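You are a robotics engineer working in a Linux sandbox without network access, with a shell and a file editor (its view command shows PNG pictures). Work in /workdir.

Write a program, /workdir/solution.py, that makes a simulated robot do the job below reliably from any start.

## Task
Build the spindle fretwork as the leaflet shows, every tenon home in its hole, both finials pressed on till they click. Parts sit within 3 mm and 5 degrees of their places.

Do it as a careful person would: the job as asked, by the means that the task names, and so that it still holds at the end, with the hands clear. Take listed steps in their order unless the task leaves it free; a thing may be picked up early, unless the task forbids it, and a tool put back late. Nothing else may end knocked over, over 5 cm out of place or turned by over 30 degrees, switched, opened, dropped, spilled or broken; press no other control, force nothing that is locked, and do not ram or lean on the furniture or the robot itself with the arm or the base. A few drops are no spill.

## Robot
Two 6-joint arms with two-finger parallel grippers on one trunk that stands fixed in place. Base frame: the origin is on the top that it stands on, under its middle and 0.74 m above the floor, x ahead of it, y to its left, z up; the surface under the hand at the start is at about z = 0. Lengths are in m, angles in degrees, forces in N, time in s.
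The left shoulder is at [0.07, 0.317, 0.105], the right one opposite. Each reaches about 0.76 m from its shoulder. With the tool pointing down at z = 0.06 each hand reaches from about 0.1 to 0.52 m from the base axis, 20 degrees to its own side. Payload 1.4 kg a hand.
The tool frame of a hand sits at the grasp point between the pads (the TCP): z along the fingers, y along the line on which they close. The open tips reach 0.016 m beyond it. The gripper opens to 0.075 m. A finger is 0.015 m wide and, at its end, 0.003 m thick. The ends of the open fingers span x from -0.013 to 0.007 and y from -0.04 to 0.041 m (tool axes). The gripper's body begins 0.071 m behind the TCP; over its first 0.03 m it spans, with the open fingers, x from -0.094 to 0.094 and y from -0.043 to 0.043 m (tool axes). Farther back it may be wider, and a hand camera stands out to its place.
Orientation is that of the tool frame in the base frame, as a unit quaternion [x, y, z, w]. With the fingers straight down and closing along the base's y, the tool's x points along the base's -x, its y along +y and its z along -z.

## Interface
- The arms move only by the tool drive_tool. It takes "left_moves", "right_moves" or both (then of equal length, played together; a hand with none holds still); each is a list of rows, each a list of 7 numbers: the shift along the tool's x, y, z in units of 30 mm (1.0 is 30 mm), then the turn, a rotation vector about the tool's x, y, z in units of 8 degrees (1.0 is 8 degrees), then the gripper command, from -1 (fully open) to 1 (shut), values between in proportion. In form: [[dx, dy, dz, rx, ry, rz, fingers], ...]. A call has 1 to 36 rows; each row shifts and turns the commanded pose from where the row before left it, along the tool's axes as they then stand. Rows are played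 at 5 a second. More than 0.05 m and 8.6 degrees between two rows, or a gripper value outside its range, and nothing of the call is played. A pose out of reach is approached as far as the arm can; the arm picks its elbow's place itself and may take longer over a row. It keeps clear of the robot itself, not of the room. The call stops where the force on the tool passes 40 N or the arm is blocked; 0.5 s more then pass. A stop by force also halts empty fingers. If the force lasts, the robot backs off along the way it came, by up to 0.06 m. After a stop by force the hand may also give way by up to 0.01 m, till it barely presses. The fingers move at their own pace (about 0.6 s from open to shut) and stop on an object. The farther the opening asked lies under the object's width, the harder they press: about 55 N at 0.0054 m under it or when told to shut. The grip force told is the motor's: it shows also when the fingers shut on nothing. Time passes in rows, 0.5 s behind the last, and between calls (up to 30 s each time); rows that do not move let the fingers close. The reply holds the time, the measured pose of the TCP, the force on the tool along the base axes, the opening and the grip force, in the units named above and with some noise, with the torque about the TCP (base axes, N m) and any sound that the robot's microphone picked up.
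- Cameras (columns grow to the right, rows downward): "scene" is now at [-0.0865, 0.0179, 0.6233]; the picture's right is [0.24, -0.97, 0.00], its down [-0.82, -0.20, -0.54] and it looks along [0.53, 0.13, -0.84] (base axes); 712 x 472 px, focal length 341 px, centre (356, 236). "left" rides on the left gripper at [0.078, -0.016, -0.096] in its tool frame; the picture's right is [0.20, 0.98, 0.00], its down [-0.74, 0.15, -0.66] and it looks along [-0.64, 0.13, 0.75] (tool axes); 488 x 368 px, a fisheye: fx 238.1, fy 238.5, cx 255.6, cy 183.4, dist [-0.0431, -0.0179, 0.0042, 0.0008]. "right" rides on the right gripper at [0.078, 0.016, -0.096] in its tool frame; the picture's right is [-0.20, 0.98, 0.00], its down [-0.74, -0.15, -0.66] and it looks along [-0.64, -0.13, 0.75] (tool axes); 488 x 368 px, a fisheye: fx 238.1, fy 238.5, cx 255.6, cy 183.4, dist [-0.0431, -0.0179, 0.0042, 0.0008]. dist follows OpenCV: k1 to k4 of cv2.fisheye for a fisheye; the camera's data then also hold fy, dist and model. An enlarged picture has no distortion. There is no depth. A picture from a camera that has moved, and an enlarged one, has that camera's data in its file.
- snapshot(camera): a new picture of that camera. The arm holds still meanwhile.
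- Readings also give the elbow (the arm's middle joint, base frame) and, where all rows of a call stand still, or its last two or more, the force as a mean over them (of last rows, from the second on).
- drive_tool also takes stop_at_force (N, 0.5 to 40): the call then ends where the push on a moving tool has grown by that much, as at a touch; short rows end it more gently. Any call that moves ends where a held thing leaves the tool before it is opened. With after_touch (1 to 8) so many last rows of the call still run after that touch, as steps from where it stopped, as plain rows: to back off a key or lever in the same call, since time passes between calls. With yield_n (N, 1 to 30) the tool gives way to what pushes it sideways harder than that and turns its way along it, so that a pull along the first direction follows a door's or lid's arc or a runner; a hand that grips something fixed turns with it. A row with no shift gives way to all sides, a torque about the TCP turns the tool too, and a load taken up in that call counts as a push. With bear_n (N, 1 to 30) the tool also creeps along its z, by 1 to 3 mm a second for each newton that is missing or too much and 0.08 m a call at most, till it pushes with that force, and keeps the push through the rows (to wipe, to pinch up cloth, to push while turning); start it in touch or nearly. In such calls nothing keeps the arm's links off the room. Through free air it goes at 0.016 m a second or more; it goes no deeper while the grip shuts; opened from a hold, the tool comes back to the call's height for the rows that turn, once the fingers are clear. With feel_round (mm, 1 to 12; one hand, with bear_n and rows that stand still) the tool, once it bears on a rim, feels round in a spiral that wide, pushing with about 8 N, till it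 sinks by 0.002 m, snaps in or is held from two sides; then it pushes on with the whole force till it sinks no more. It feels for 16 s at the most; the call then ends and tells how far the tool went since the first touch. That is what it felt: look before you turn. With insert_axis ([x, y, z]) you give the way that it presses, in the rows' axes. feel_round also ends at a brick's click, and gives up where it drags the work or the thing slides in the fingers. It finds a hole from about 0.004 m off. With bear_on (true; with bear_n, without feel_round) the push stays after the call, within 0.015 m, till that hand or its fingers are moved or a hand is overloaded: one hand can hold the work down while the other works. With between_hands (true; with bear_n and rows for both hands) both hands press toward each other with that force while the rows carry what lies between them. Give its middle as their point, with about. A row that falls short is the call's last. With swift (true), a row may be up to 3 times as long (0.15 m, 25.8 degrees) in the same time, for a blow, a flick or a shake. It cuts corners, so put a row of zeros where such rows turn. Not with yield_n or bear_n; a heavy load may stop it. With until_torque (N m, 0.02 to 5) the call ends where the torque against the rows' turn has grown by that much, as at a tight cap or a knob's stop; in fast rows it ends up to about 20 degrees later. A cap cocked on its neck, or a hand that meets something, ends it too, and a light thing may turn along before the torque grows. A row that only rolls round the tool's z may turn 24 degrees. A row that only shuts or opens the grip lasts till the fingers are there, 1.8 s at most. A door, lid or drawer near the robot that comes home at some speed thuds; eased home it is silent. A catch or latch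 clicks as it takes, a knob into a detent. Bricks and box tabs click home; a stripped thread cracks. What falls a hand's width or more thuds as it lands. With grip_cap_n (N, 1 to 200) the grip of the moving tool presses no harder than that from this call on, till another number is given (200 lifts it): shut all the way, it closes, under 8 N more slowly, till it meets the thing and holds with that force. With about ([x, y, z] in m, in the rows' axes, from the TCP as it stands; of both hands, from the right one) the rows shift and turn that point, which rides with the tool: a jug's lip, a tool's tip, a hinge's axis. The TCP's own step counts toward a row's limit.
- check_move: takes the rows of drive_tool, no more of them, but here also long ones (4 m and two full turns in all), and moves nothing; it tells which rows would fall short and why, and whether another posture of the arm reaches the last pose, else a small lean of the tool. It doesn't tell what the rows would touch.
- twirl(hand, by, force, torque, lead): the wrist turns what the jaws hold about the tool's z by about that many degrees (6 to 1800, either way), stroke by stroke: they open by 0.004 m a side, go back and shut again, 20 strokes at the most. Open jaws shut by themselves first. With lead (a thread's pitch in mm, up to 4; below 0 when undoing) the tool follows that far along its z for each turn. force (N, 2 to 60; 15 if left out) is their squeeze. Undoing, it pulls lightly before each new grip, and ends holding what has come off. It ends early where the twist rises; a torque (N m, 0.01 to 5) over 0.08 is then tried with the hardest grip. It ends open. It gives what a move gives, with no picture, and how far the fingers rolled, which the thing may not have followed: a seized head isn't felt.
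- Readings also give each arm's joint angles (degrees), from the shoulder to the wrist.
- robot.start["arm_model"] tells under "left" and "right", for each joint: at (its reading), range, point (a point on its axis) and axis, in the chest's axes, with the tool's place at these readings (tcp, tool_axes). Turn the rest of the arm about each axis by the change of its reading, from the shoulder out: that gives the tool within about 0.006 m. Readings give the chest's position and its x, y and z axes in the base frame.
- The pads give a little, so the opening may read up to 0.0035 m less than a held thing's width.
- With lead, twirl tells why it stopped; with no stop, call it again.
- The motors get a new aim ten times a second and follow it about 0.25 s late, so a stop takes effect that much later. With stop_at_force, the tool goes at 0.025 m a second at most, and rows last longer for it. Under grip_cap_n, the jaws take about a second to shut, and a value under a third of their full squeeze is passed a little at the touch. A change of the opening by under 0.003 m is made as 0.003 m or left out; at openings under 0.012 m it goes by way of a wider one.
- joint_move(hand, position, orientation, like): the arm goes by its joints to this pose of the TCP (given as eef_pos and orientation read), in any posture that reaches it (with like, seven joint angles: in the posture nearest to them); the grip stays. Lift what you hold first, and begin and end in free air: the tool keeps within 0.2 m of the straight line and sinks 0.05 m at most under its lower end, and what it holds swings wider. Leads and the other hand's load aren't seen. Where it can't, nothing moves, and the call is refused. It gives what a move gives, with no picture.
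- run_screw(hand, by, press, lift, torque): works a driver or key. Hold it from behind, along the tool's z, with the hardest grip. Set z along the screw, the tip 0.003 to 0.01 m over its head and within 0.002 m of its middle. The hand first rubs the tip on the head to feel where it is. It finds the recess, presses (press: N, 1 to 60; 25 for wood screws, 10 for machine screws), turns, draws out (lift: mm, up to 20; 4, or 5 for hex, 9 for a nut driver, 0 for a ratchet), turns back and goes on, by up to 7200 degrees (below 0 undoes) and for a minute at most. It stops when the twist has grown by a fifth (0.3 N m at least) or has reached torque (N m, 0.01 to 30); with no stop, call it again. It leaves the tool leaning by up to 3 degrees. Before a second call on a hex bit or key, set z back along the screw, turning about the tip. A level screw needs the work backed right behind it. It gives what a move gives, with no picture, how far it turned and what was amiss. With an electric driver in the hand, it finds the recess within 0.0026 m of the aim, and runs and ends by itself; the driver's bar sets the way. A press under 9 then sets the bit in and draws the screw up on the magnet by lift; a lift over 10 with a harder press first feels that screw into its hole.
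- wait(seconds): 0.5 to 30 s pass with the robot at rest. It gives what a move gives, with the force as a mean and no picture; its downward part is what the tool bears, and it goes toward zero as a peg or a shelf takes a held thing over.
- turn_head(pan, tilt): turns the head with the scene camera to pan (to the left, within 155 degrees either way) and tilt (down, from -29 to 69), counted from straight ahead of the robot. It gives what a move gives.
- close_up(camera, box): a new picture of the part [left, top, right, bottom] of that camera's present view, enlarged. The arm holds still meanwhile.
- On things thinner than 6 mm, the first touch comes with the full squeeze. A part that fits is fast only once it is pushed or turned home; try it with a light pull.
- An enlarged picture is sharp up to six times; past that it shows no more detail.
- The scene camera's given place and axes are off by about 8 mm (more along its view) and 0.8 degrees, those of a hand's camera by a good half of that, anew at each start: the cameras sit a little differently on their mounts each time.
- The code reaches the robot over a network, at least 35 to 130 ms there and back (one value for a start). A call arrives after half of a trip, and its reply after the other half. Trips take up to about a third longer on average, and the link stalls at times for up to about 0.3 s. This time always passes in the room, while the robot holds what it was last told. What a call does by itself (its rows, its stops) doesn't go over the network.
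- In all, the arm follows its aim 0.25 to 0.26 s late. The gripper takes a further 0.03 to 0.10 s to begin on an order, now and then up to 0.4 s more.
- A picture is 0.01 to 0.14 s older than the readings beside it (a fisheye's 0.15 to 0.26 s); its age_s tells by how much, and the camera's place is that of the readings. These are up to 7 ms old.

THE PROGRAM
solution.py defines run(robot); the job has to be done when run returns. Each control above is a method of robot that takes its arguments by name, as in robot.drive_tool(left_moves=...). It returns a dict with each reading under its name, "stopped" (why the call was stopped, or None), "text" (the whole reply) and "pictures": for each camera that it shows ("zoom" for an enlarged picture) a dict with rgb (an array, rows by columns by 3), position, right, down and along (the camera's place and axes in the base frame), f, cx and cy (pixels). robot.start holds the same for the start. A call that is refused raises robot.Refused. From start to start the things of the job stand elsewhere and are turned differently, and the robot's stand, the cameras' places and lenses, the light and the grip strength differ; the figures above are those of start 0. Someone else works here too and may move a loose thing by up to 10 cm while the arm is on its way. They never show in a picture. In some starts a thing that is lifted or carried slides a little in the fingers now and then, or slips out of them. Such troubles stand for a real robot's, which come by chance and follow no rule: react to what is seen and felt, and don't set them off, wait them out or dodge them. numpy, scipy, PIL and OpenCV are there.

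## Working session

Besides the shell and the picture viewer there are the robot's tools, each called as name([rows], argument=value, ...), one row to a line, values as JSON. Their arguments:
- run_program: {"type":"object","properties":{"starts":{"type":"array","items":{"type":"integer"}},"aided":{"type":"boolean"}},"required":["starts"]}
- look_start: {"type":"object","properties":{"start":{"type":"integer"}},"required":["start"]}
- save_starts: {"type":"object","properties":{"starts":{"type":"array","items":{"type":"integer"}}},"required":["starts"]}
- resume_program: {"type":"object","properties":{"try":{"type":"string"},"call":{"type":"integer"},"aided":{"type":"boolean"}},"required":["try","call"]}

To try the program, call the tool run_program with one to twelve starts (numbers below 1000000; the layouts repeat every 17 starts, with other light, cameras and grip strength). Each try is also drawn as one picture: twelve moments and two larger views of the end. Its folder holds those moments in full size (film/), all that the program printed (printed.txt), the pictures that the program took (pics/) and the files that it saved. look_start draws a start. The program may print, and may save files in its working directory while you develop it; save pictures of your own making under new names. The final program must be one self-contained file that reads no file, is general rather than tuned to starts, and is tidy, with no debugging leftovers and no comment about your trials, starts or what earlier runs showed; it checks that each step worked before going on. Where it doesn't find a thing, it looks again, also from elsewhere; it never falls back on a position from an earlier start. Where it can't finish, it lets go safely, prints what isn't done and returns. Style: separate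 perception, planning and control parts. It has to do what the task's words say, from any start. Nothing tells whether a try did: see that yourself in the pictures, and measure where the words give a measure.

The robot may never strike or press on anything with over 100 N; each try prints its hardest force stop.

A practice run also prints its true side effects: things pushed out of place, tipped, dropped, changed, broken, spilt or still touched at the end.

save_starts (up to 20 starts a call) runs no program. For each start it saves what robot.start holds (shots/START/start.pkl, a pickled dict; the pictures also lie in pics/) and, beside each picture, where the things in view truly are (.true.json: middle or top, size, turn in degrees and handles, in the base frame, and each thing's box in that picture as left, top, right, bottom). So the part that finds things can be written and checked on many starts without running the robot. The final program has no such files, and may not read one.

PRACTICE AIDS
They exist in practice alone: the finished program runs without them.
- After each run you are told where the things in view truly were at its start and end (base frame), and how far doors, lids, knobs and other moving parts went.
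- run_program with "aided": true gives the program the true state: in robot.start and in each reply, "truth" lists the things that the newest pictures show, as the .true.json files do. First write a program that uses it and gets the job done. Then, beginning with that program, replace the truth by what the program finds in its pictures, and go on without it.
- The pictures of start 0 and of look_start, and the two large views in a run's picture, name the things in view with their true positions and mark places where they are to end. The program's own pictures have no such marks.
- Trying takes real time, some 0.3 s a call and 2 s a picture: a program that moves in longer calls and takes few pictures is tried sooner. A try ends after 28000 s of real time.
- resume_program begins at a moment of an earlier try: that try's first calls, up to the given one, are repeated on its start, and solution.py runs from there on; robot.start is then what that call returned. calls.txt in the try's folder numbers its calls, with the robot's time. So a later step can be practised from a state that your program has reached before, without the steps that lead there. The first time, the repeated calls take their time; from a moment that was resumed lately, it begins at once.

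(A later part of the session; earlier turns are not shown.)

run_program(starts=[0,1,3,7], aided=true)

```text
start 0: the program ran to its end; ended at 113 s after 48 calls; force stops 0; side effects: none; picture: runs/021_start0/film.png
truly, at the start (base frame, m): wide bottom rail middle [0.311, 0.213, 0.012], turned -89.0 degrees; dark end post middle [0.305, 0.436, 0.097], turned -91.0 degrees; low collar dowel middle [0.186, -0.058, 0.088], turned -87.0 degrees; turned spindle middle [0.437, 0.434, 0.088], turned -91.0 degrees; high collar dowel middle [0.318, -0.051, 0.088], turned -87.0 degrees; turned spindle middle [0.252, -0.055, 0.088], turned -87.0 degrees; low collar dowel middle [0.24, 0.437, 0.088], turned -91.0 degrees; dark end post middle [0.371, 0.435, 0.097], turned -91.0 degrees; drilled ball middle [0.473, 0.51, 0.013], turned 109.0 degrees; drilled ball middle [0.324, -0.166, 0.013], turned 67.0 degrees; drilled ball middle [0.162, 0.085, 0.013], turned 66.0 degrees; narrow top rail middle [0.465, 0.184, 0.009], turned -84.0 degrees; acorn finial middle [0.207, 0.026, 0.012], turned 179.0 degrees; acorn finial middle [0.397, 0.111, 0.012], turned 74.0 degrees; red twenty amp breaker middle [0.38, -0.275, 0.033], turned -90.0 degrees; yellow twenty five amp breaker middle [0.38, -0.33, 0.033], turned -90.0 degrees
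truly, at the end (base frame, m): wide bottom rail middle [0.311, 0.213, 0.012], turned -89.0 degrees; dark end post middle [0.305, 0.436, 0.097], turned -91.0 degrees; low collar dowel middle [0.186, -0.058, 0.088], turned -87.0 degrees; turned spindle middle [0.437, 0.434, 0.088], turned -91.0 degrees; high collar dowel middle [0.318, -0.051, 0.088], turned -87.0 degrees; turned spindle middle [0.252, -0.055, 0.088], turned -87.0 degrees; low collar dowel middle [0.24, 0.437, 0.088], turned -91.0 degrees; dark end post middle [0.371, 0.435, 0.097], turned -91.0 degrees; drilled ball middle [0.473, 0.51, 0.013], turned 109.0 degrees; drilled ball middle [0.324, -0.166, 0.013], turned 67.0 degrees; drilled ball middle [0.162, 0.085, 0.013], turned 66.0 degrees; narrow top rail middle [0.465, 0.184, 0.009], turned -84.0 degrees; acorn finial middle [0.207, 0.026, 0.012], turned 179.0 degrees; acorn finial middle [0.397, 0.111, 0.012], turned 74.0 degrees; drilled offcut middle [0.338, 0.435, 0.013], turned -91.0 degrees; fretwork leaflet middle [0.635, 0.182, 0.133], turned -94.0 degrees
truly, parts that move: lift crank wheel turns from 0 (shut) to 2880 (open) degrees: -0 at the start, -0 to -0 on the way, -0 at the end

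start 1: the program ran to its end; ended at 87 s after 38 calls; force stops 0; side effects: none; picture: runs/021_start1/film.png
truly, at the start (base frame, m): wide bottom rail middle [0.282, 0.098, 0.012], turned -87.0 degrees; dark end post middle [0.35, 0.337, 0.097], turned -88.0 degrees; low collar dowel middle [0.279, -0.145, 0.088], turned -94.0 degrees; turned spindle middle [0.482, 0.342, 0.088], turned -88.0 degrees; high collar dowel middle [0.411, -0.155, 0.088], turned -94.0 degrees; turned spindle middle [0.345, -0.15, 0.088], turned -94.0 degrees; low collar dowel middle [0.284, 0.335, 0.088], turned -88.0 degrees; dark end post middle [0.416, 0.34, 0.097], turned -88.0 degrees; drilled ball middle [0.156, 0.064, 0.013], turned 77.0 degrees; drilled ball middle [0.472, 0.246, 0.013], turned -115.0 degrees; drilled ball middle [0.28, -0.228, 0.013], turned -144.0 degrees; narrow top rail middle [0.391, 0.086, 0.009], turned -83.0 degrees; acorn finial middle [0.111, 0.128, 0.012], turned 60.0 degrees; acorn finial middle [0.171, -0.005, 0.012], turned 173.0 degrees; red twenty amp breaker middle [0.38, -0.32, 0.033], turned -90.0 degrees; red twenty amp breaker middle [0.38, -0.375, 0.033], turned -90.0 degrees
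truly, at the end (base frame, m): wide bottom rail middle [0.282, 0.098, 0.012], turned -87.0 degrees; dark end post middle [0.35, 0.337, 0.097], turned -88.0 degrees; low collar dowel middle [0.279, -0.145, 0.088], turned -94.0 degrees; turned spindle middle [0.482, 0.342, 0.088], turned -88.0 degrees; high collar dowel middle [0.411, -0.155, 0.088], turned -94.0 degrees; turned spindle middle [0.345, -0.15, 0.088], turned -94.0 degrees; low collar dowel middle [0.284, 0.335, 0.088], turned -88.0 degrees; dark end post middle [0.416, 0.34, 0.097], turned -88.0 degrees; drilled ball middle [0.156, 0.064, 0.013], turned 77.0 degrees; drilled ball middle [0.472, 0.246, 0.013], turned -115.0 degrees; drilled ball middle [0.28, -0.228, 0.013], turned -144.0 degrees; narrow top rail middle [0.391, 0.086, 0.009], turned -83.0 degrees; acorn finial middle [0.111, 0.128, 0.012], turned 60.0 degrees; acorn finial middle [0.171, -0.005, 0.012], turned 173.0 degrees; drilled offcut middle [0.378, -0.152, 0.013], turned -94.0 degrees; fretwork leaflet middle [0.672, 0.004, 0.133], turned -86.0 degrees
truly, parts that move: lift crank wheel turns from 0 (shut) to 2880 (open) degrees: -0 at the start, -0 to -0 on the way, -0 at the end

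start 3: the program ran to its end; ended at 191 s after 94 calls; force stops 0; side effects: none; picture: runs/021_start3/film.png
truly, at the start (base frame, m): wide bottom rail middle [0.254, 0.268, 0.012], turned -92.0 degrees; dark end post middle [0.19, 0.525, 0.097], turned -87.0 degrees; low collar dowel middle [0.215, -0.02, 0.088], turned -88.0 degrees; turned spindle middle [0.322, 0.531, 0.088], turned -87.0 degrees; high collar dowel middle [0.347, -0.016, 0.088], turned -88.0 degrees; turned spindle middle [0.281, -0.018, 0.088], turned -88.0 degrees; low collar dowel middle [0.124, 0.521, 0.088], turned -87.0 degrees; dark end post middle [0.256, 0.528, 0.097], turned -87.0 degrees; drilled ball middle [0.328, 0.182, 0.013], turned -20.0 degrees; drilled ball middle [0.33, 0.394, 0.013], turned -102.0 degrees; drilled ball middle [0.124, -0.014, 0.013], turned -95.0 degrees; narrow top rail middle [0.39, 0.24, 0.009], turned -90.0 degrees; acorn finial middle [0.153, 0.204, 0.012], turned 153.0 degrees; acorn finial middle [0.453, -0.11, 0.012], turned -42.0 degrees; yellow twenty five amp breaker middle [0.33, -0.28, 0.033], turned -90.0 degrees; brass ground bar middle [0.415, -0.23, 0.008], turned -90.0 degrees
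truly, at the end (base frame, m): wide bottom rail middle [0.254, 0.268, 0.012], turned -92.0 degrees; dark end post middle [0.19, 0.525, 0.097], turned -87.0 degrees; low collar dowel middle [0.215, -0.02, 0.088], turned -88.0 degrees; turned spindle middle [0.322, 0.531, 0.088], turned -87.0 degrees; high collar dowel middle [0.347, -0.016, 0.088], turned -88.0 degrees; turned spindle middle [0.281, -0.018, 0.088], turned -88.0 degrees; dark end post middle [0.256, 0.528, 0.097], turned -87.0 degrees; drilled ball middle [0.328, 0.182, 0.013], turned -20.0 degrees; drilled ball middle [0.33, 0.394, 0.013], turned -102.0 degrees; drilled ball middle [0.124, -0.014, 0.013], turned -95.0 degrees; narrow top rail middle [0.39, 0.24, 0.009], turned -90.0 degrees; acorn finial middle [0.153, 0.204, 0.012], turned 153.0 degrees; acorn finial middle [0.453, -0.11, 0.012], turned -42.0 degrees; drilled offcut middle [0.314, -0.017, 0.013], turned -88.0 degrees; blue fifteen amp breaker middle [0.215, -0.17, 0.033], turned -90.0 degrees; red twenty amp breaker middle [0.33, -0.17, 0.033], turned -90.0 degrees

start 7: the program ran to its end; ended at 113 s after 52 calls; force stops 0; side effects: none; picture: runs/021_start7/film.png
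truly, at the start (base frame, m): wide bottom rail middle [0.305, 0.068, 0.012], turned -89.0 degrees; dark end post middle [0.344, 0.344, 0.097], turned -88.0 degrees; low collar dowel middle [0.293, -0.183, 0.088], turned -100.0 degrees; turned spindle middle [0.476, 0.349, 0.088], turned -88.0 degrees; high collar dowel middle [0.424, -0.205, 0.088], turned -100.0 degrees; turned spindle middle [0.359, -0.194, 0.088], turned -100.0 degrees; low collar dowel middle [0.278, 0.342, 0.088], turned -88.0 degrees; dark end post middle [0.41, 0.346, 0.097], turned -88.0 degrees; drilled ball middle [0.114, -0.028, 0.013], turned -109.0 degrees; drilled ball middle [0.087, 0.126, 0.013], turned 38.0 degrees; drilled ball middle [0.22, -0.092, 0.013], turned 92.0 degrees; narrow top rail middle [0.399, 0.111, 0.009], turned -86.0 degrees; acorn finial middle [0.206, 0.092, 0.012], turned -161.0 degrees; acorn finial middle [0.152, 0.247, 0.012], turned -87.0 degrees; red twenty amp breaker middle [0.38, -0.32, 0.033], turned -90.0 degrees; red twenty amp breaker middle [0.38, -0.375, 0.033], turned -90.0 degrees
truly, at the end (base frame, m): wide bottom rail middle [0.305, 0.068, 0.012], turned -89.0 degrees; dark end post middle [0.344, 0.344, 0.097], turned -88.0 degrees; low collar dowel middle [0.293, -0.183, 0.088], turned -100.0 degrees; turned spindle middle [0.476, 0.349, 0.088], turned -88.0 degrees; high collar dowel middle [0.424, -0.205, 0.088], turned -100.0 degrees; turned spindle middle [0.359, -0.194, 0.088], turned -100.0 degrees; low collar dowel middle [0.278, 0.342, 0.088], turned -88.0 degrees; dark end post middle [0.41, 0.346, 0.097], turned -88.0 degrees; drilled ball middle [0.114, -0.028, 0.013], turned -109.0 degrees; drilled ball middle [0.087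, 0.126, 0.013], turned 38.0 degrees; drilled ball middle [0.22, -0.092, 0.013], turned 92.0 degrees; narrow top rail middle [0.399, 0.111, 0.009], turned -86.0 degrees; acorn finial middle [0.206, 0.092, 0.012], turned -161.0 degrees; acorn finial middle [0.152, 0.247, 0.012], turned -87.0 degrees; drilled offcut middle [0.377, 0.345, 0.013], turned -88.0 degrees; red twenty amp breaker middle [0.265, -0.43, 0.033], turned -90.0 degrees
truly, parts that move: lift crank wheel turns from 0 (shut) to 2880 (open) degrees: -0 at the start, -0 to -0 on the way, -0 at the end
```

```bash
cd /workdir; for k in 0 1 3 7; do echo "== $k"; grep -E "RESULT|cal |cpu|!!" runs/021_start$k/log.txt; cat runs/021_start$k/printed.txt; done; cat runs/021_start3/log.txt | cut -c1-170
```

```text
== 0
#48 RESULT bott 3, post 4, low  2, spin 5, high 3, spin 2, low  3, post 5, MISSING drilled ball [0.473, 0.51, 0.013], ball 3, ball 3, top  3, fini 3, fini 3
#48 cal left off [-0.5 -0.  -0.4 -0.9 -0.8 -1.9] [0.3 0.3 0.6 0.4 0.1 0.4] mount [-1.2 -0.3 -1.3 -0.2  0.1 -0. ] [1.  1.9 0.9]
#48 cpu 25 pics 28 {'left', 'right'} [array([ 94.3,  98.9, 111.4], dtype=float32), array([ 93.5,  98.5, 112.8], dtype=float32), array([ 94. ,  98.8, 111.1], dtype=float32)]
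== 1
#38 RESULT bott 8, post 12, low  6, spin 15, high 8, spin 7, low  11, post 14, ball 5, ball 13, ball 6, top  10, fini 6, fini 4
#38 cal left off [-0.9  0.2 -0.3 -3.3  0.4 -4.9] [0.3 0.2 0.6 0.4 0.1 0.4] mount [-6.4 -0.5 -1.2 -0.2  0.1  0.1] [1.  1.8 0.8]
#38 cpu 31 pics 24 {'left'} [array([ 90.6,  98.4, 117.8], dtype=float32), array([ 89.8,  99. , 117.9], dtype=float32), None]
== 3
#94 RESULT bott 6, MISSING dark end post [0.19, 0.525, 0.097], low  5, MISSING turned spindle [0.322, 0.531, 0.088], high 5, spin 5, MISSING low collar dowel [0.124, 0.521, 0.088], MISSING dark end post [0.256, 0.528, 0.097], ball 5, ball 6, ball 4, top  6, fini 5, fini 5, EXTRA ball [579.3 203.3  15.6], EXTRA ball [583.9 135.7  16.3]
#94 cal left off [ 0.3 -0.   1.   1.7 -0.5 -0.4] [0.3 0.3 0.7 0.5 0.2 0.4] mount [ 0.8 -1.5  5.   0.3 -0.  -0.1] [1.2 1.9 1. ]
#94 cpu 86 pics 66 {'right', 'left'} [array([ 94.9,  98.5, 110.8], dtype=float32), array([ 93.4,  98.3, 112.8], dtype=float32), array([ 95.4,  98.8, 109.3], dtype=float32)]
== 7
#52 RESULT bott 3, post 8, low  2, spin 9, high 4, spin 4, low  7, post 8, ball 2, ball 4, ball 1, top  5, fini 4, fini 6
#52 cal left off [-0.6  0.1 -0.7 -1.1  0.5 -0.9] [0.3 0.3 0.6 0.4 0.1 0.4] mount [ -0.5   2.  -16.7  -0.1  -0.   -0. ] [1.  1.8 0.8]
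#52 cpu 24 pics 30 {'right', 'left'} [array([ 88.8, 100.4, 118.2], dtype=float32), array([ 90.7, 100.4, 115. ], dtype=float32), array([ 94.3,  99.5, 110.5], dtype=float32)]
#5    try s bottom rail q0.94 n186 s4 o1.00 [260.8 283.9   4.1]  
#5    try s bottom rail q0.22 n183 s3 o1.00 [360.9  -5.7   9.4]  NO
#5    try s bottom rail q0.94 n186 s5 o1.00 [261.4 284.2   3. ]  
#6    try s bottom rail q0.98 n381 s5 o1.00 [260.2 282.7   4.7]  
#6    try s top rail q0.99 n168 s0 o1.00 [394.3 255.4  -0.2]  
#6    try s top rail q0.28 n174 s7 o1.00 [366.7 -12.4  -0.1]  NO
#6    try s top rail q0.34 n177 s5 o1.00 [280.2   7.3  -0.3]  NO
#7    try s top rail q0.95 n349 s0 o1.00 [394.2 254.5  -0.3]  
#7    try s rack q0.96 n73 s2 o0.57 [318.5  -1.    0.1]  
#7    try s rack q0.81 n87 s22 o0.67 [318.5  -1.   -0. ]  
#7    try s rack q0.96 n73 s9 o0.57 [318.5  -1.    0.2]  
#8    try s rack q0.93 n180 s3 o0.71 [318.4  -1.7  -0.2]  
#8    try s rack q0.11 n63 s0 o0.50 [400.9 209.5   0. ]  NO
#8    try s rack q0.28 n61 s1 o0.50 [401.2 297.4  -0.1]  NO
#8    try s rack q0.09 n105 s15 o0.85 [401.1 296.4  -0.1]  NO
#9    try s rack q0.47 n234 s2 o0.67 [407.2 294.1   0. ]  NO
#10    try s rack q0.40 n230 s2 o0.67 [407.2 215.8   0. ]  NO
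#11    try s finial q0.37 n116 s3 o1.00 [  3.3 600.4  12. ] ball:0.10 fini:0.36 NO
#11    try s ball q0.39 n94 s6 o1.00 [ 16.3 600.   15. ] fini:0.18 ball:0.37 NO
#12    try s finial q0.38 n138 s6 o1.00 [  8.3 632.1  12.1] ball:0.07 fini:0.36 NO
#12    try s ball q0.36 n77 s16 o0.84 [ 48.7 597.8  14.8] fini:0.16 ball:0.30 NO
#13    try s ball q0.87 n138 s1 o1.00 [130.8   0.6  12.4] ball:0.86 fini:0.20 
#14    try s finial q0.87 n132 s0 o1.00 [178.6 209.9  12.1] ball:0.24 fini:0.87 
#15    try s finial q0.61 n55 s11 o0.39 [198.5  24.4  11.7] ball:0.12 fini:0.57 
#15    try s ball q0.60 n66 s5 o0.52 [198.8   4.3  14.9] fini:0.16 ball:0.57 
#16    try s low dowel q0.61 n87 s3 o0.51 [223.3 131.3   8. ] post:0.30 spin:0.39 low :0.60 high:0.59 
#17    try s finial q0.44 n36 s7 o0.31 [257.2 332.9  12.1] ball:0.12 fini:0.42 NO
#17    try s ball q0.51 n69 s5 o0.69 [235.8 331.9  15.1] fini:0.12 ball:0.49 NO
#18    try s finial q0.42 n38 s5 o0.30 [258.8 383.8  12. ] ball:0.12 fini:0.40 NO
#18    try s ball q0.49 n69 s5 o0.68 [236.9 357.8  14.9] fini:0.13 ball:0.47 NO
#19    try s finial q0.52 n46 s16 o0.38 [230.3 454.6  12.1] ball:0.20 fini:0.45 NO
#19    try s ball q0.48 n68 s2 o0.69 [239.2 423.1  14.9] fini:0.17 ball:0.47 NO
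#20    try s ball q0.96 n117 s2 o1.00 [336.1 196.2  12.7] ball:0.95 fini:0.27 
#21    try s ball q0.98 n113 s1 o1.00 [337.7 408.3  12.7] ball:0.98 fini:0.30 
#22    try s finial q0.88 n179 s2 o1.00 [444.6 -81.7  12.4] ball:0.19 fini:0.87 
#23    try s low dowel q0.35 n260 s2 o1.00 [552.1 403.9  11.4] post:0.18 spin:0.21 low :0.34 high:0.27 NO
#24    try s low dowel q0.37 n232 s7 o1.00 [564.1 272.8  15.5] post:0.27 spin:0.27 low :0.34 high:0.28 NO
#26    fit l top rail q0.99 n173 s10 d30.1/2.4 
#26    fit l bottom rail q0.91 n109 s3 d0.2/0.4 
#28    fit l rack q0.67 n65 s25 d27.1/2.8 NO
#28    fit l top rail q0.99 n65 s25 d26.3/2.6 NO
#28    fit l bottom rail q1.00 n29 s27 d27.4/2.3 NO
#30    fit l top rail q0.99 n168 s7 d12.4/2.2 
#30    fit l bottom rail q0.99 n101 s5 d0.7/0.5 
#30    fit l rack q0.95 n35 s1 d0.3/0.1 
#32    fit l rack q0.83 n68 s42 d16.4/1.0 NO
#32    fit l top rail q0.33 n71 s7 d4.3/0.6 NO
#32    fit l bottom rail q0.97 n59 s40 d16.0/0.8 NO
#34    fit l top rail q0.99 n49 s32 d13.9/0.4 NO
#34    try l rack q0.20 n51 s13 o0.38 [319.4 587.7  -0.2]  NO
#34    try l rack q0.16 n60 s13 o0.45 [336.1 612.6   3.8]  NO
#34    try l rack q0.29 n40 s9 o0.30 [314.8 584.7   1.8]  NO
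#35    try l rack q0.12 n91 s4 o0.18 [313.7 579.5   0.2]  NO
#36    try l rack q0.09 n56 s11 o0.10 [311.4 589.5  -0.1]  NO
#37    try l finial q0.18 n100 s11 o1.00 [416.4 670.5  13.2] ball:0.07 fini:0.14 NO
#37    try l ball q0.32 n84 s14 o1.00 [414.1 648.3  16.1] fini:0.07 ball:0.26 NO
#38    try l low dowel q0.48 n85 s12 o0.79 [535.8 423.1  11.5] post:0.21 spin:0.22 low :0.44 high:0.27 NO
#40    fit l top rail q0.98 n179 s8 d4.8/0.3 
#40    try l rack q0.24 n69 s9 o0.53 [400.6 294.7  -0.2]  NO
#40    try l rack q0.24 n63 s4 o0.50 [401.4 212.2  -0.1]  NO
#40    try l rack q0.10 n67 s6 o0.51 [400.9 259.4  -0. ]  NO
#41    try l rack q0.22 n88 s3 o0.55 [401.4 212.5  -0.4]  NO
#42    try l rack q0.21 n88 s3 o0.56 [400.5 293.9  -0.1]  NO
#43    try l low dowel q0.45 n162 s7 o0.91 [526.  241.1  11.8] post:0.23 spin:0.22 low :0.43 high:0.22 NO
#44    try l low dowel q0.36 n168 s2 o1.00 [574.7 102.6   8.1] post:0.27 spin:0.22 low :0.35 high:0.30 NO
#46    fit l rack q0.93 n69 s30 d10.2/0.6 NO
#46    fit l top rail q0.98 n133 s24 d9.0/0.7 
#46    fit l bottom rail q0.98 n97 s6 d1.4/0.3 
#46    try l rack q0.26 n59 s2 o0.50 [393.3 209.8  -0.1]  NO
#46    try l rack q0.07 n83 s7 o0.70 [392.6 234.1   0. ]  NO
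#46    try l rack q0.10 n106 s14 o0.90 [393.3 209.7  -0.1]  NO
#47    try l rack q0.45 n96 s6 o0.60 [399.2 211.4   0.5]  NO
#48    try l rack q0.11 n101 s5 o0.68 [393.  238.4  -0.2]  NO
#49    try l finial q0.35 n56 s10 o1.00 [ 380.4 -312.1   10.7] ball:0.24 fini:0.31 NO
#49    try l ball q0.49 n41 s12 o1.00 [ 365.9 -300.2   14.7] fini:0.25 ball:0.44 NO
#50    try l finial q0.28 n56 s4 o1.00 [ 380.  -309.4   12.1] ball:0.18 fini:0.26 NO
#50    try l ball q0.46 n45 s11 o1.00 [ 365.9 -299.6   15. ] fini:0.15 ball:0.42 NO
#51    try l finial q0.50 n28 s10 o0.33 [ 379.2 -217.5   12.3] ball:0.19 fini:0.46 NO
#51    try l ball q0.45 n29 s14 o0.64 [ 362.4 -230.1   15.1] fini:0.15 ball:0.39 NO
#52    try l finial q0.47 n40 s15 o0.67 [ 378.5 -250.    10.7] ball:0.27 fini:0.42 NO
#52    try l ball q0.48 n27 s17 o0.47 [ 364.9 -234.7   14.5] fini:0.19 ball:0.41 NO
#53    try l finial q0.44 n63 s2 o0.83 [ 501.1 -243.6   12. ] ball:0.21 fini:0.43 NO
#53    try l ball q0.60 n58 s4 o1.00 [ 478.1 -240.3   13.5] fini:0.33 ball:0.59 
#54    try l low dowel q0.53 n120 s6 o0.86 [536.9 245.5   9.8] post:0.23 spin:0.24 low :0.51 high:0.33 NO
#55    try l post q0.37 n214 s9 o0.97 [573.  250.6  18.2] post:0.34 spin:0.25 low :0.31 high:0.29 NO
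#57    fit l rack q0.90 n66 s14 d4.9/0.4 
#57    fit l bottom rail q0.99 n66 s1 d0.7/0.1 
#57    fit l top rail q0.99 n73 s1 d0.3/0.0 
#57    try l rack q0.37 n33 s2 o0.29 [391.1 208.7   0. ]  NO
#57    try l rack q0.11 n40 s2 o0.35 [392.4 156.7   0. ]  NO
#57    try l rack q0.12 n36 s1 o0.31 [393.1 116.5   0. ]  NO
#58    try l rack q0.57 n91 s4 o0.20 [398.1 209.   -0. ]  
#59    try l finial q0.30 n72 s3 o1.00 [ 232.5 -369.4   11.5] ball:0.19 fini:0.29 NO
#59    try l ball q0.46 n54 s3 o1.00 [ 227.8 -341.7   15.6] fini:0.11 ball:0.45 NO
#60    try l finial q0.27 n103 s2 o1.00 [ 361.5 -230.5   11.7] ball:0.15 fini:0.26 NO
#60    try l ball q0.42 n85 s11 o1.00 [ 367.7 -226.2   15.2] fini:0.13 ball:0.38 NO
#61    try l finial q0.28 n110 s4 o1.00 [ 383.8 -239.6   11.7] ball:0.17 fini:0.27 NO
#61    try l ball q0.42 n88 s7 o1.00 [ 368.  -226.3   15.1] fini:0.18 ball:0.39 NO
#62    try l low dowel q0.59 n70 s3 o0.92 [366.8  96.4  13.2] post:0.41 spin:0.43 low :0.58 high:0.54 
#63    try l finial q0.40 n40 s9 o1.00 [578.2 255.2  12.5] ball:0.22 fini:0.36 NO
#63    try l ball q0.75 n32 s5 o0.76 [581.4 213.   15.5] fini:0.23 ball:0.72 
#64    try l finial q0.47 n45 s12 o0.73 [590.8 122.3  12.4] ball:0.21 fini:0.43 NO
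#64    try l ball q0.79 n49 s21 o0.84 [588.  145.   15.1] fini:0.20 ball:0.71 
#66    fit l rack q0.94 n95 s4 d2.4/0.5 
#66    try l low dowel q0.89 n94 s2 o0.89 [213.9 -15.5  25.6] post:0.02 spin:0.28 low :0.88 high:0.55 
#66    try l spindle q0.93 n100 s0 o0.89 [279.6 -13.5  26.1] post:0.09 spin:0.93 low :0.36 high:0.30 
#66    try l high dowel q0.89 n94 s0 o0.89 [345.6 -11.   25.9] post:0.04 spin:0.36 low :0.57 high:0.89 
#66    try l spindle q0.07 n94 s8 o0.89 [412.1  -9.2  27. ] post:0.02 spin:0.04 low :-0.02 high:-0.02 NO
#68    fit l rack q0.42 n97 s10 d4.5/0.5 NO
#68    fit l rack+ q0.42 n97 s5 d4.7/0.5 NO
#70    fit l rack q0.47 n92 s10 d5.4/0.6 NO
#70    fit l rack+ q0.45 n100 s4 d6.7/0.3 NO
#72    fit l rack q0.43 n119 s4 d3.0/0.4 NO
#72    fit l rack+ q0.45 n122 s3 d5.4/0.1 NO
#74    fit l rack q0.44 n118 s3 d2.3/0.3 NO
#74    fit l rack+ q0.44 n123 s3 d4.9/0.2 NO
#78    fit r rack q0.89 n89 s1 d13.3/1.6 
#78    fit r rack q0.52 n37 s3 d1.3/0.4 NO
#78    fit r top rail q0.82 n62 s1 d0.9/0.2 
#78    fit r bottom rail q0.88 n145 s0 d0.1/0.1 
#80    fit r bottom rail q0.99 n143 s4 d5.6/0.4 
#80    fit r top rail q0.97 n74 s2 d0.7/0.3 
#80    fit r rack q0.59 n48 s3 d0.6/0.0 
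#82    fit r rack q0.30 n57 s9 d6.5/0.4 NO
#82    fit r top rail q0.99 n74 s2 d2.0/0.4 
#82    fit r bottom rail q0.98 n129 s2 d0.6/0.1 
#82    fit r rack q0.96 n49 s1 d0.1/0.1 
#84    fit r rack q0.88 n93 s6 d4.3/0.4 
#84    fit r rack q0.46 n34 s0 d0.1/0.1 NO
#84    fit r top rail q0.62 n46 s1 d0.6/0.2 
#84    fit r bottom rail q0.77 n127 s1 d0.3/0.1 
#86    fit r bottom rail q0.97 n172 s3 d2.7/0.2 
#86    fit r top rail q0.97 n81 s1 d0.3/0.2 
#86    fit r rack q0.42 n57 s1 d0.4/0.0 NO
#88    fit r rack q0.13 n53 s2 d0.9/0.2 NO
#88    fit r top rail q0.83 n32 s6 d3.4/0.3 
#88    fit r bottom rail q0.86 n154 s3 d0.6/0.3 
#90    fit r rack q0.54 n100 s8 d4.1/0.2 NO
#90    fit r rack+ q0.54 n100 s3 d4.0/0.3 NO
#92    fit r rack q0.15 n104 s6 d3.3/0.6 NO
#92    fit r rack+ q0.48 n157 s16 d6.7/0.7 NO
#94    fit r rack q0.53 n101 s7 d4.1/0.2 NO
#94    fit r rack+ q0.55 n102 s3 d4.1/0.2 
#94    try r post q0.03 n138 s3 o0.93 [394.7  98.8  25.8] post:0.02 spin:0.02 low :0.01 high:-0.00 NO
#94    try r high dowel q0.05 n108 s0 o0.89 [395.4 165.1  26.1] post:0.01 spin:0.02 low :0.03 high:0.05 NO
#94    try r high dowel q0.08 n100 s1 o0.88 [394.5 231.3  26.5] post:0.06 spin:0.05 low :0.04 high:0.08 NO
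#94    try r spindle q0.04 n90 s1 o0.88 [394.5 297.   26.4] post:0.01 spin:0.03 low :0.00 high:0.00 NO
#94 RESULT bott 6, MISSING dark end post [0.19, 0.525, 0.097], low  5, MISSING turned spindle [0.322, 0.531, 0.088], high 5, spin 5, MISSING low collar dowel [0.124, 0.52
#94 cal left off [ 0.3 -0.   1.   1.7 -0.5 -0.4] [0.3 0.3 0.7 0.5 0.2 0.4] mount [ 0.8 -1.5  5.   0.3 -0.  -0.1] [1.2 1.9 1. ]
#94 cpu 86 pics 66 {'right', 'left'} [array([ 94.9,  98.5, 110.8], dtype=float32), array([ 93.4,  98.3, 112.8], dtype=float32), array([ 95.4,  98.8, 109.3], dtype=float32
```

```bash
cd /workdir; cat exp/mont.py; ls runs/021_start3 | head -80; python3 exp/mont.py runs/021_start3 3 1 ov0005 ov0026 ov0028 ov0030 ov0032 ov0034 2>&1 | tail -3
```

```text
import sys
from PIL import Image
import numpy as np
def mont(files,out,cols=2,gain=1.0,size=None):
    ims=[Image.open(f).convert('RGB') if isinstance(f,str) else Image.fromarray(f) for f in files]
    if size: ims=[i.resize((size,int(size*i.height/i.width))) for i in ims]
    w=max(i.width for i in ims); h=max(i.height for i in ims); rows=(len(ims)+cols-1)//cols
    W=Image.new('RGB',(w*cols,h*rows))
    for j,im in enumerate(ims): W.paste(im,((j%cols)*w,(j//cols)*h))
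    a=np.asarray(W)/255.
    Image.fromarray((a**(1/gain)*255).astype(np.uint8)).save(out)
if __name__=='__main__':
    d=sys.argv[1]; mont([f'{d}/{n}.png' for n in sys.argv[4:]],'/workdir/pics/m.png',int(sys.argv[2]),float(sys.argv[3]))
calls.txt
film
film.png
log.txt
ov0005.jpg
ov0006.jpg
ov0007.jpg
ov0008.jpg
ov0009.jpg
ov0010.jpg
ov0011.jpg
ov0012.jpg
ov0013.jpg
ov0014.jpg
ov0015.jpg
ov0016.jpg
ov0017.jpg
ov0018.jpg
ov0019.jpg
ov0020.jpg
ov0021.jpg
ov0022.jpg
ov0023.jpg
ov0024.jpg
ov0026.jpg
ov0028.jpg
ov0030.jpg
ov0032.jpg
ov0034.jpg
ov0035.jpg
ov0036.jpg
ov0037.jpg
ov0038.jpg
ov0040.jpg
ov0041.jpg
ov0042.jpg
ov0043.jpg
ov0044.jpg
ov0046.jpg
ov0047.jpg
ov0048.jpg
ov0049.jpg
ov0050.jpg
ov0051.jpg
ov0052.jpg
ov0053.jpg
ov0054.jpg
ov0055.jpg
ov0057.jpg
ov0058.jpg
ov0059.jpg
ov0060.jpg
ov0061.jpg
ov0062.jpg
ov0063.jpg
ov0064.jpg
ov0066.jpg
ov0068.jpg
ov0070.jpg
ov0072.jpg
ov0074.jpg
ov0078.jpg
ov0080.jpg
ov0082.jpg
ov0084.jpg
ov0086.jpg
ov0088.jpg
ov0090.jpg
ov0092.jpg
ov0094.jpg
pics
printed.txt
solution.py
    fp = builtins.open(filename, "rb")
FileNotFoundError: [Errno 2] No such file or directory: 'runs/021_start3/ov0005.png'
```

```bash
cd /workdir; cat > exp/mont.py <<'E'
import sys,os
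from PIL import Image
import numpy as np
def mont(files,out,cols=2,gain=1.0,size=None):
    ims=[Image.open(f).convert('RGB') if isinstance(f,str) else Image.fromarray(f) for f in files]
    if size: ims=[i.resize((size,int(size*i.height/i.width))) for i in ims]
    w=max(i.width for i in ims); h=max(i.height for i in ims); rows=(len(ims)+cols-1)//cols
    W=Image.new('RGB',(w*cols,h*rows))
    for j,im in enumerate(ims): W.paste(im,((j%cols)*w,(j//cols)*h))
    a=np.asarray(W)/255.
    Image.fromarray((a**(1/gain)*255).astype(np.uint8)).save(out)
def name(d,n):
    if n.isdigit(): return '%s/ov%04d.jpg'%(d,int(n))
    return f'{d}/{n}.png' if os.path.exists(f'{d}/{n}.png') else f'{d}/{n}.jpg'
if __name__=='__main__':
    d=sys.argv[1]; mont([name(d,n) for n in sys.argv[4:]],'/workdir/pics/m.png',int(sys.argv[2]),float(sys.argv[3]))
E
python3 exp/mont.py runs/021_start3 3 1 5 26 28 30 32 34
```

```text
(no output)
```

View /workdir/pics/m.png

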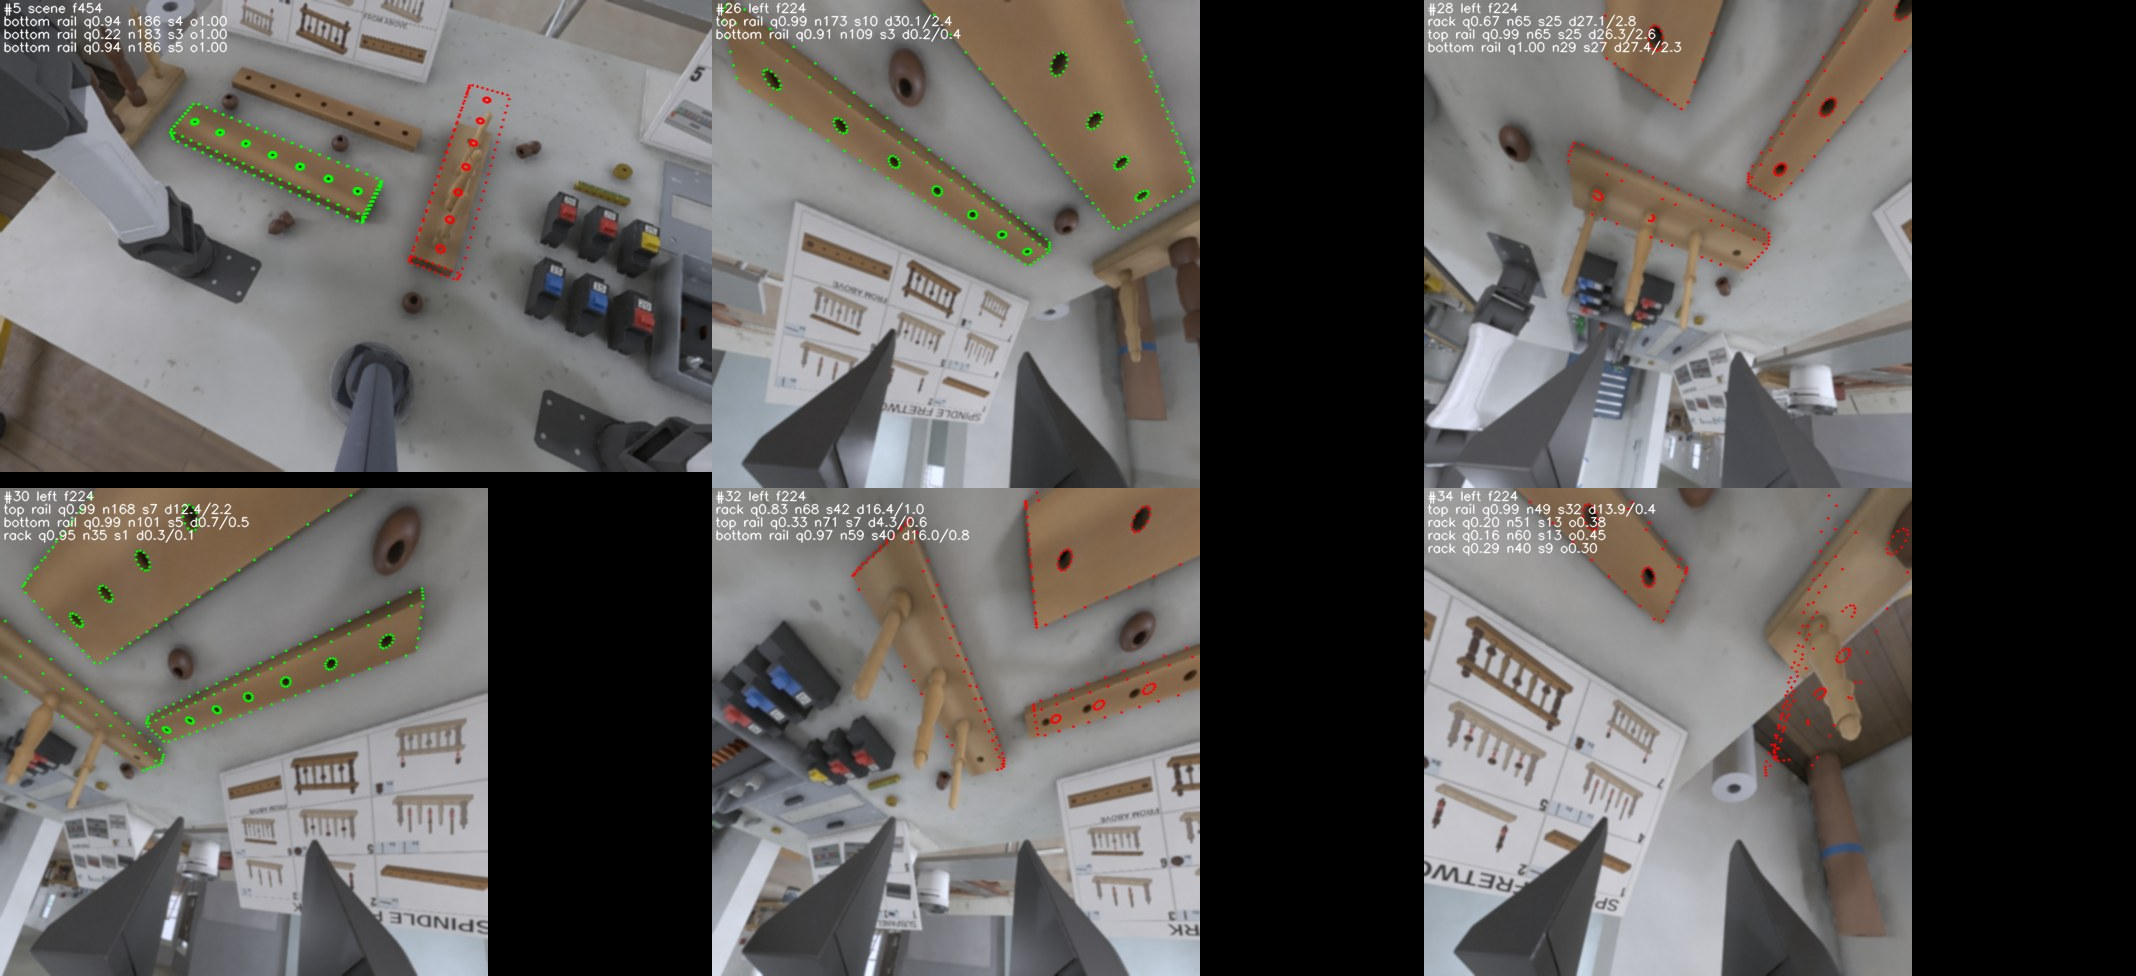

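```bash
cd /workdir; ls runs/021_start3/pics | head; cat runs/021_start3/pics/$(ls runs/021_start3/pics | grep json | sed -n 25p); head -30 runs/021_start3/calls.txt | cut -c1-200; cat exp/lib.py exp/truthworld.py
```

```text
000_left.json
000_left.png
000_right.json
000_right.png
000_scene.json
000_scene.png
008_zoom.json
008_zoom.png
009_zoom.json
009_zoom.png
{"position": [0.2646, 0.2135, 0.2935], "right": [0.9351, 0.3345, -0.117], "down": [0.1891, -0.1916, 0.9631], "along": [0.2997, -0.9227, -0.2424], "f": 224.0, "cx": 249.0, "cy": 363.6, "age_s": 0.156}1 3.0 s drive_tool
2 5.9 s drive_tool
3 12.9 s drive_tool
4 20.9 s drive_tool
5 20.9 s close_up
6 21.9 s close_up
7 22.6 s close_up
8 23.3 s close_up
9 23.9 s close_up
10 24.2 s close_up
11 24.6 s close_up
12 28.5 s close_up
13 32.3 s close_up
14 33.5 s close_up
15 34.7 s close_up
16 39.2 s close_up
17 40.1 s close_up
18 43.7 s close_up
19 47.6 s close_up
20 51.0 s close_up
21 52.1 s close_up
22 53.3 s close_up
23 54.6 s close_up
24 55.6 s close_up
25 65.1 s drive_tool
26 65.1 s close_up
27 69.8 s drive_tool
28 69.8 s close_up
29 73.1 s drive_tool
30 73.2 s close_up
import glob,pickle,json,sys,numpy as np
sys.path.insert(0,'/workdir/exp')
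from mont import mont
from PIL import Image
np.set_printoptions(precision=4,suppress=True,linewidth=170)
exec(compile(''.join(open(f).read() for f in sorted(glob.glob('/workdir/src/[a-z]*.py'))),'/workdir/solution.py','exec'),globals())
def load(path):
    if path.endswith('.pkl'): return pickle.load(open(path,'rb'))['pic']
    p={k:(np.array(v) if isinstance(v,list) else v) for k,v in json.load(open(path[:-4]+'.json')).items()}
    p['rgb']=np.asarray(Image.open(path).convert('RGB')); return p
def canvas(view): return ((np.clip(view.rgb,0,255)/255.)**0.75*255).astype(np.uint8).copy()
def paint(img,view,shape,T,screens=(),col=None):
    t=Trace(view,shape,T,screens)
    for q,k in zip(t.pixels,t.kinds): cv2.circle(img,tuple(np.round(q*16).astype(int)),12,col or [(0,255,0),(0,200,255),(255,255,0)][k],-1,cv2.LINE_AA,4)
    return img
from lib import *
NAMES={'wide bottom rail':'bottom rail','narrow top rail':'top rail','drilled offcut':'rack','dark end post':'post','turned spindle':'spindle','low collar dowel':'low dowel','high collar dowel':'high dowel','drilled ball':'ball','acorn finial':'finial'}
def truth_things(k):
    seen={}
    for c in ('scene','left','right'):
        for t in json.load(open(f'/workdir/shots/{k}/pics/000_{c}.true.json'))['things']:
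            if t['name'] in NAMES: seen[(t['name'],tuple(t['centre']))]=t
    return list(seen.values())
def true_pose(t):
    kind=NAMES[t['name']]; S=SHAPES[kind]; R=rot_z(t['yaw']*DEG)
    if kind=='finial': R=R@rot_y(90*DEG)
    return kind,pose(R,np.array(t['centre'])-R@S.middle)
def make_world(k):
    start=pickle.load(open(f'/workdir/shots/{k}/start.pkl','rb')); w=World(start); th=[true_pose(t) for t in truth_things(k)]
    for s,a in w.arms.items(): a.joints=PARKED*[SIDES[s],1,1,1,1,1]
    for sel,first in ((lambda y:y>0.2,0),(lambda y:y<0.2,0)):
        rods=sorted([(kd,T) for kd,T in th if kd in RODS and sel(T[1,3])],key=lambda o:o[1][0,3])
        d=unit(rods[-1][1][:3,3]-rods[0][1][:3,3]); R=rot_z(np.arctan2(d[1],d[0]))
        rack=w.add('rack',TABLE,pose(R,(rods[0][1][:3,3]+0.099*d)*[1,1,0]),spread(1,1))
        for j,(kd,T) in enumerate(rods): w.add(kd,rack,pose(p=SHAPES['rack'].holes[j]),spread(.3,.3))
    for kd,T in th:
        if kd not in RODS: w.add(kd,TABLE,T,spread(1,1))
    return w,start
```

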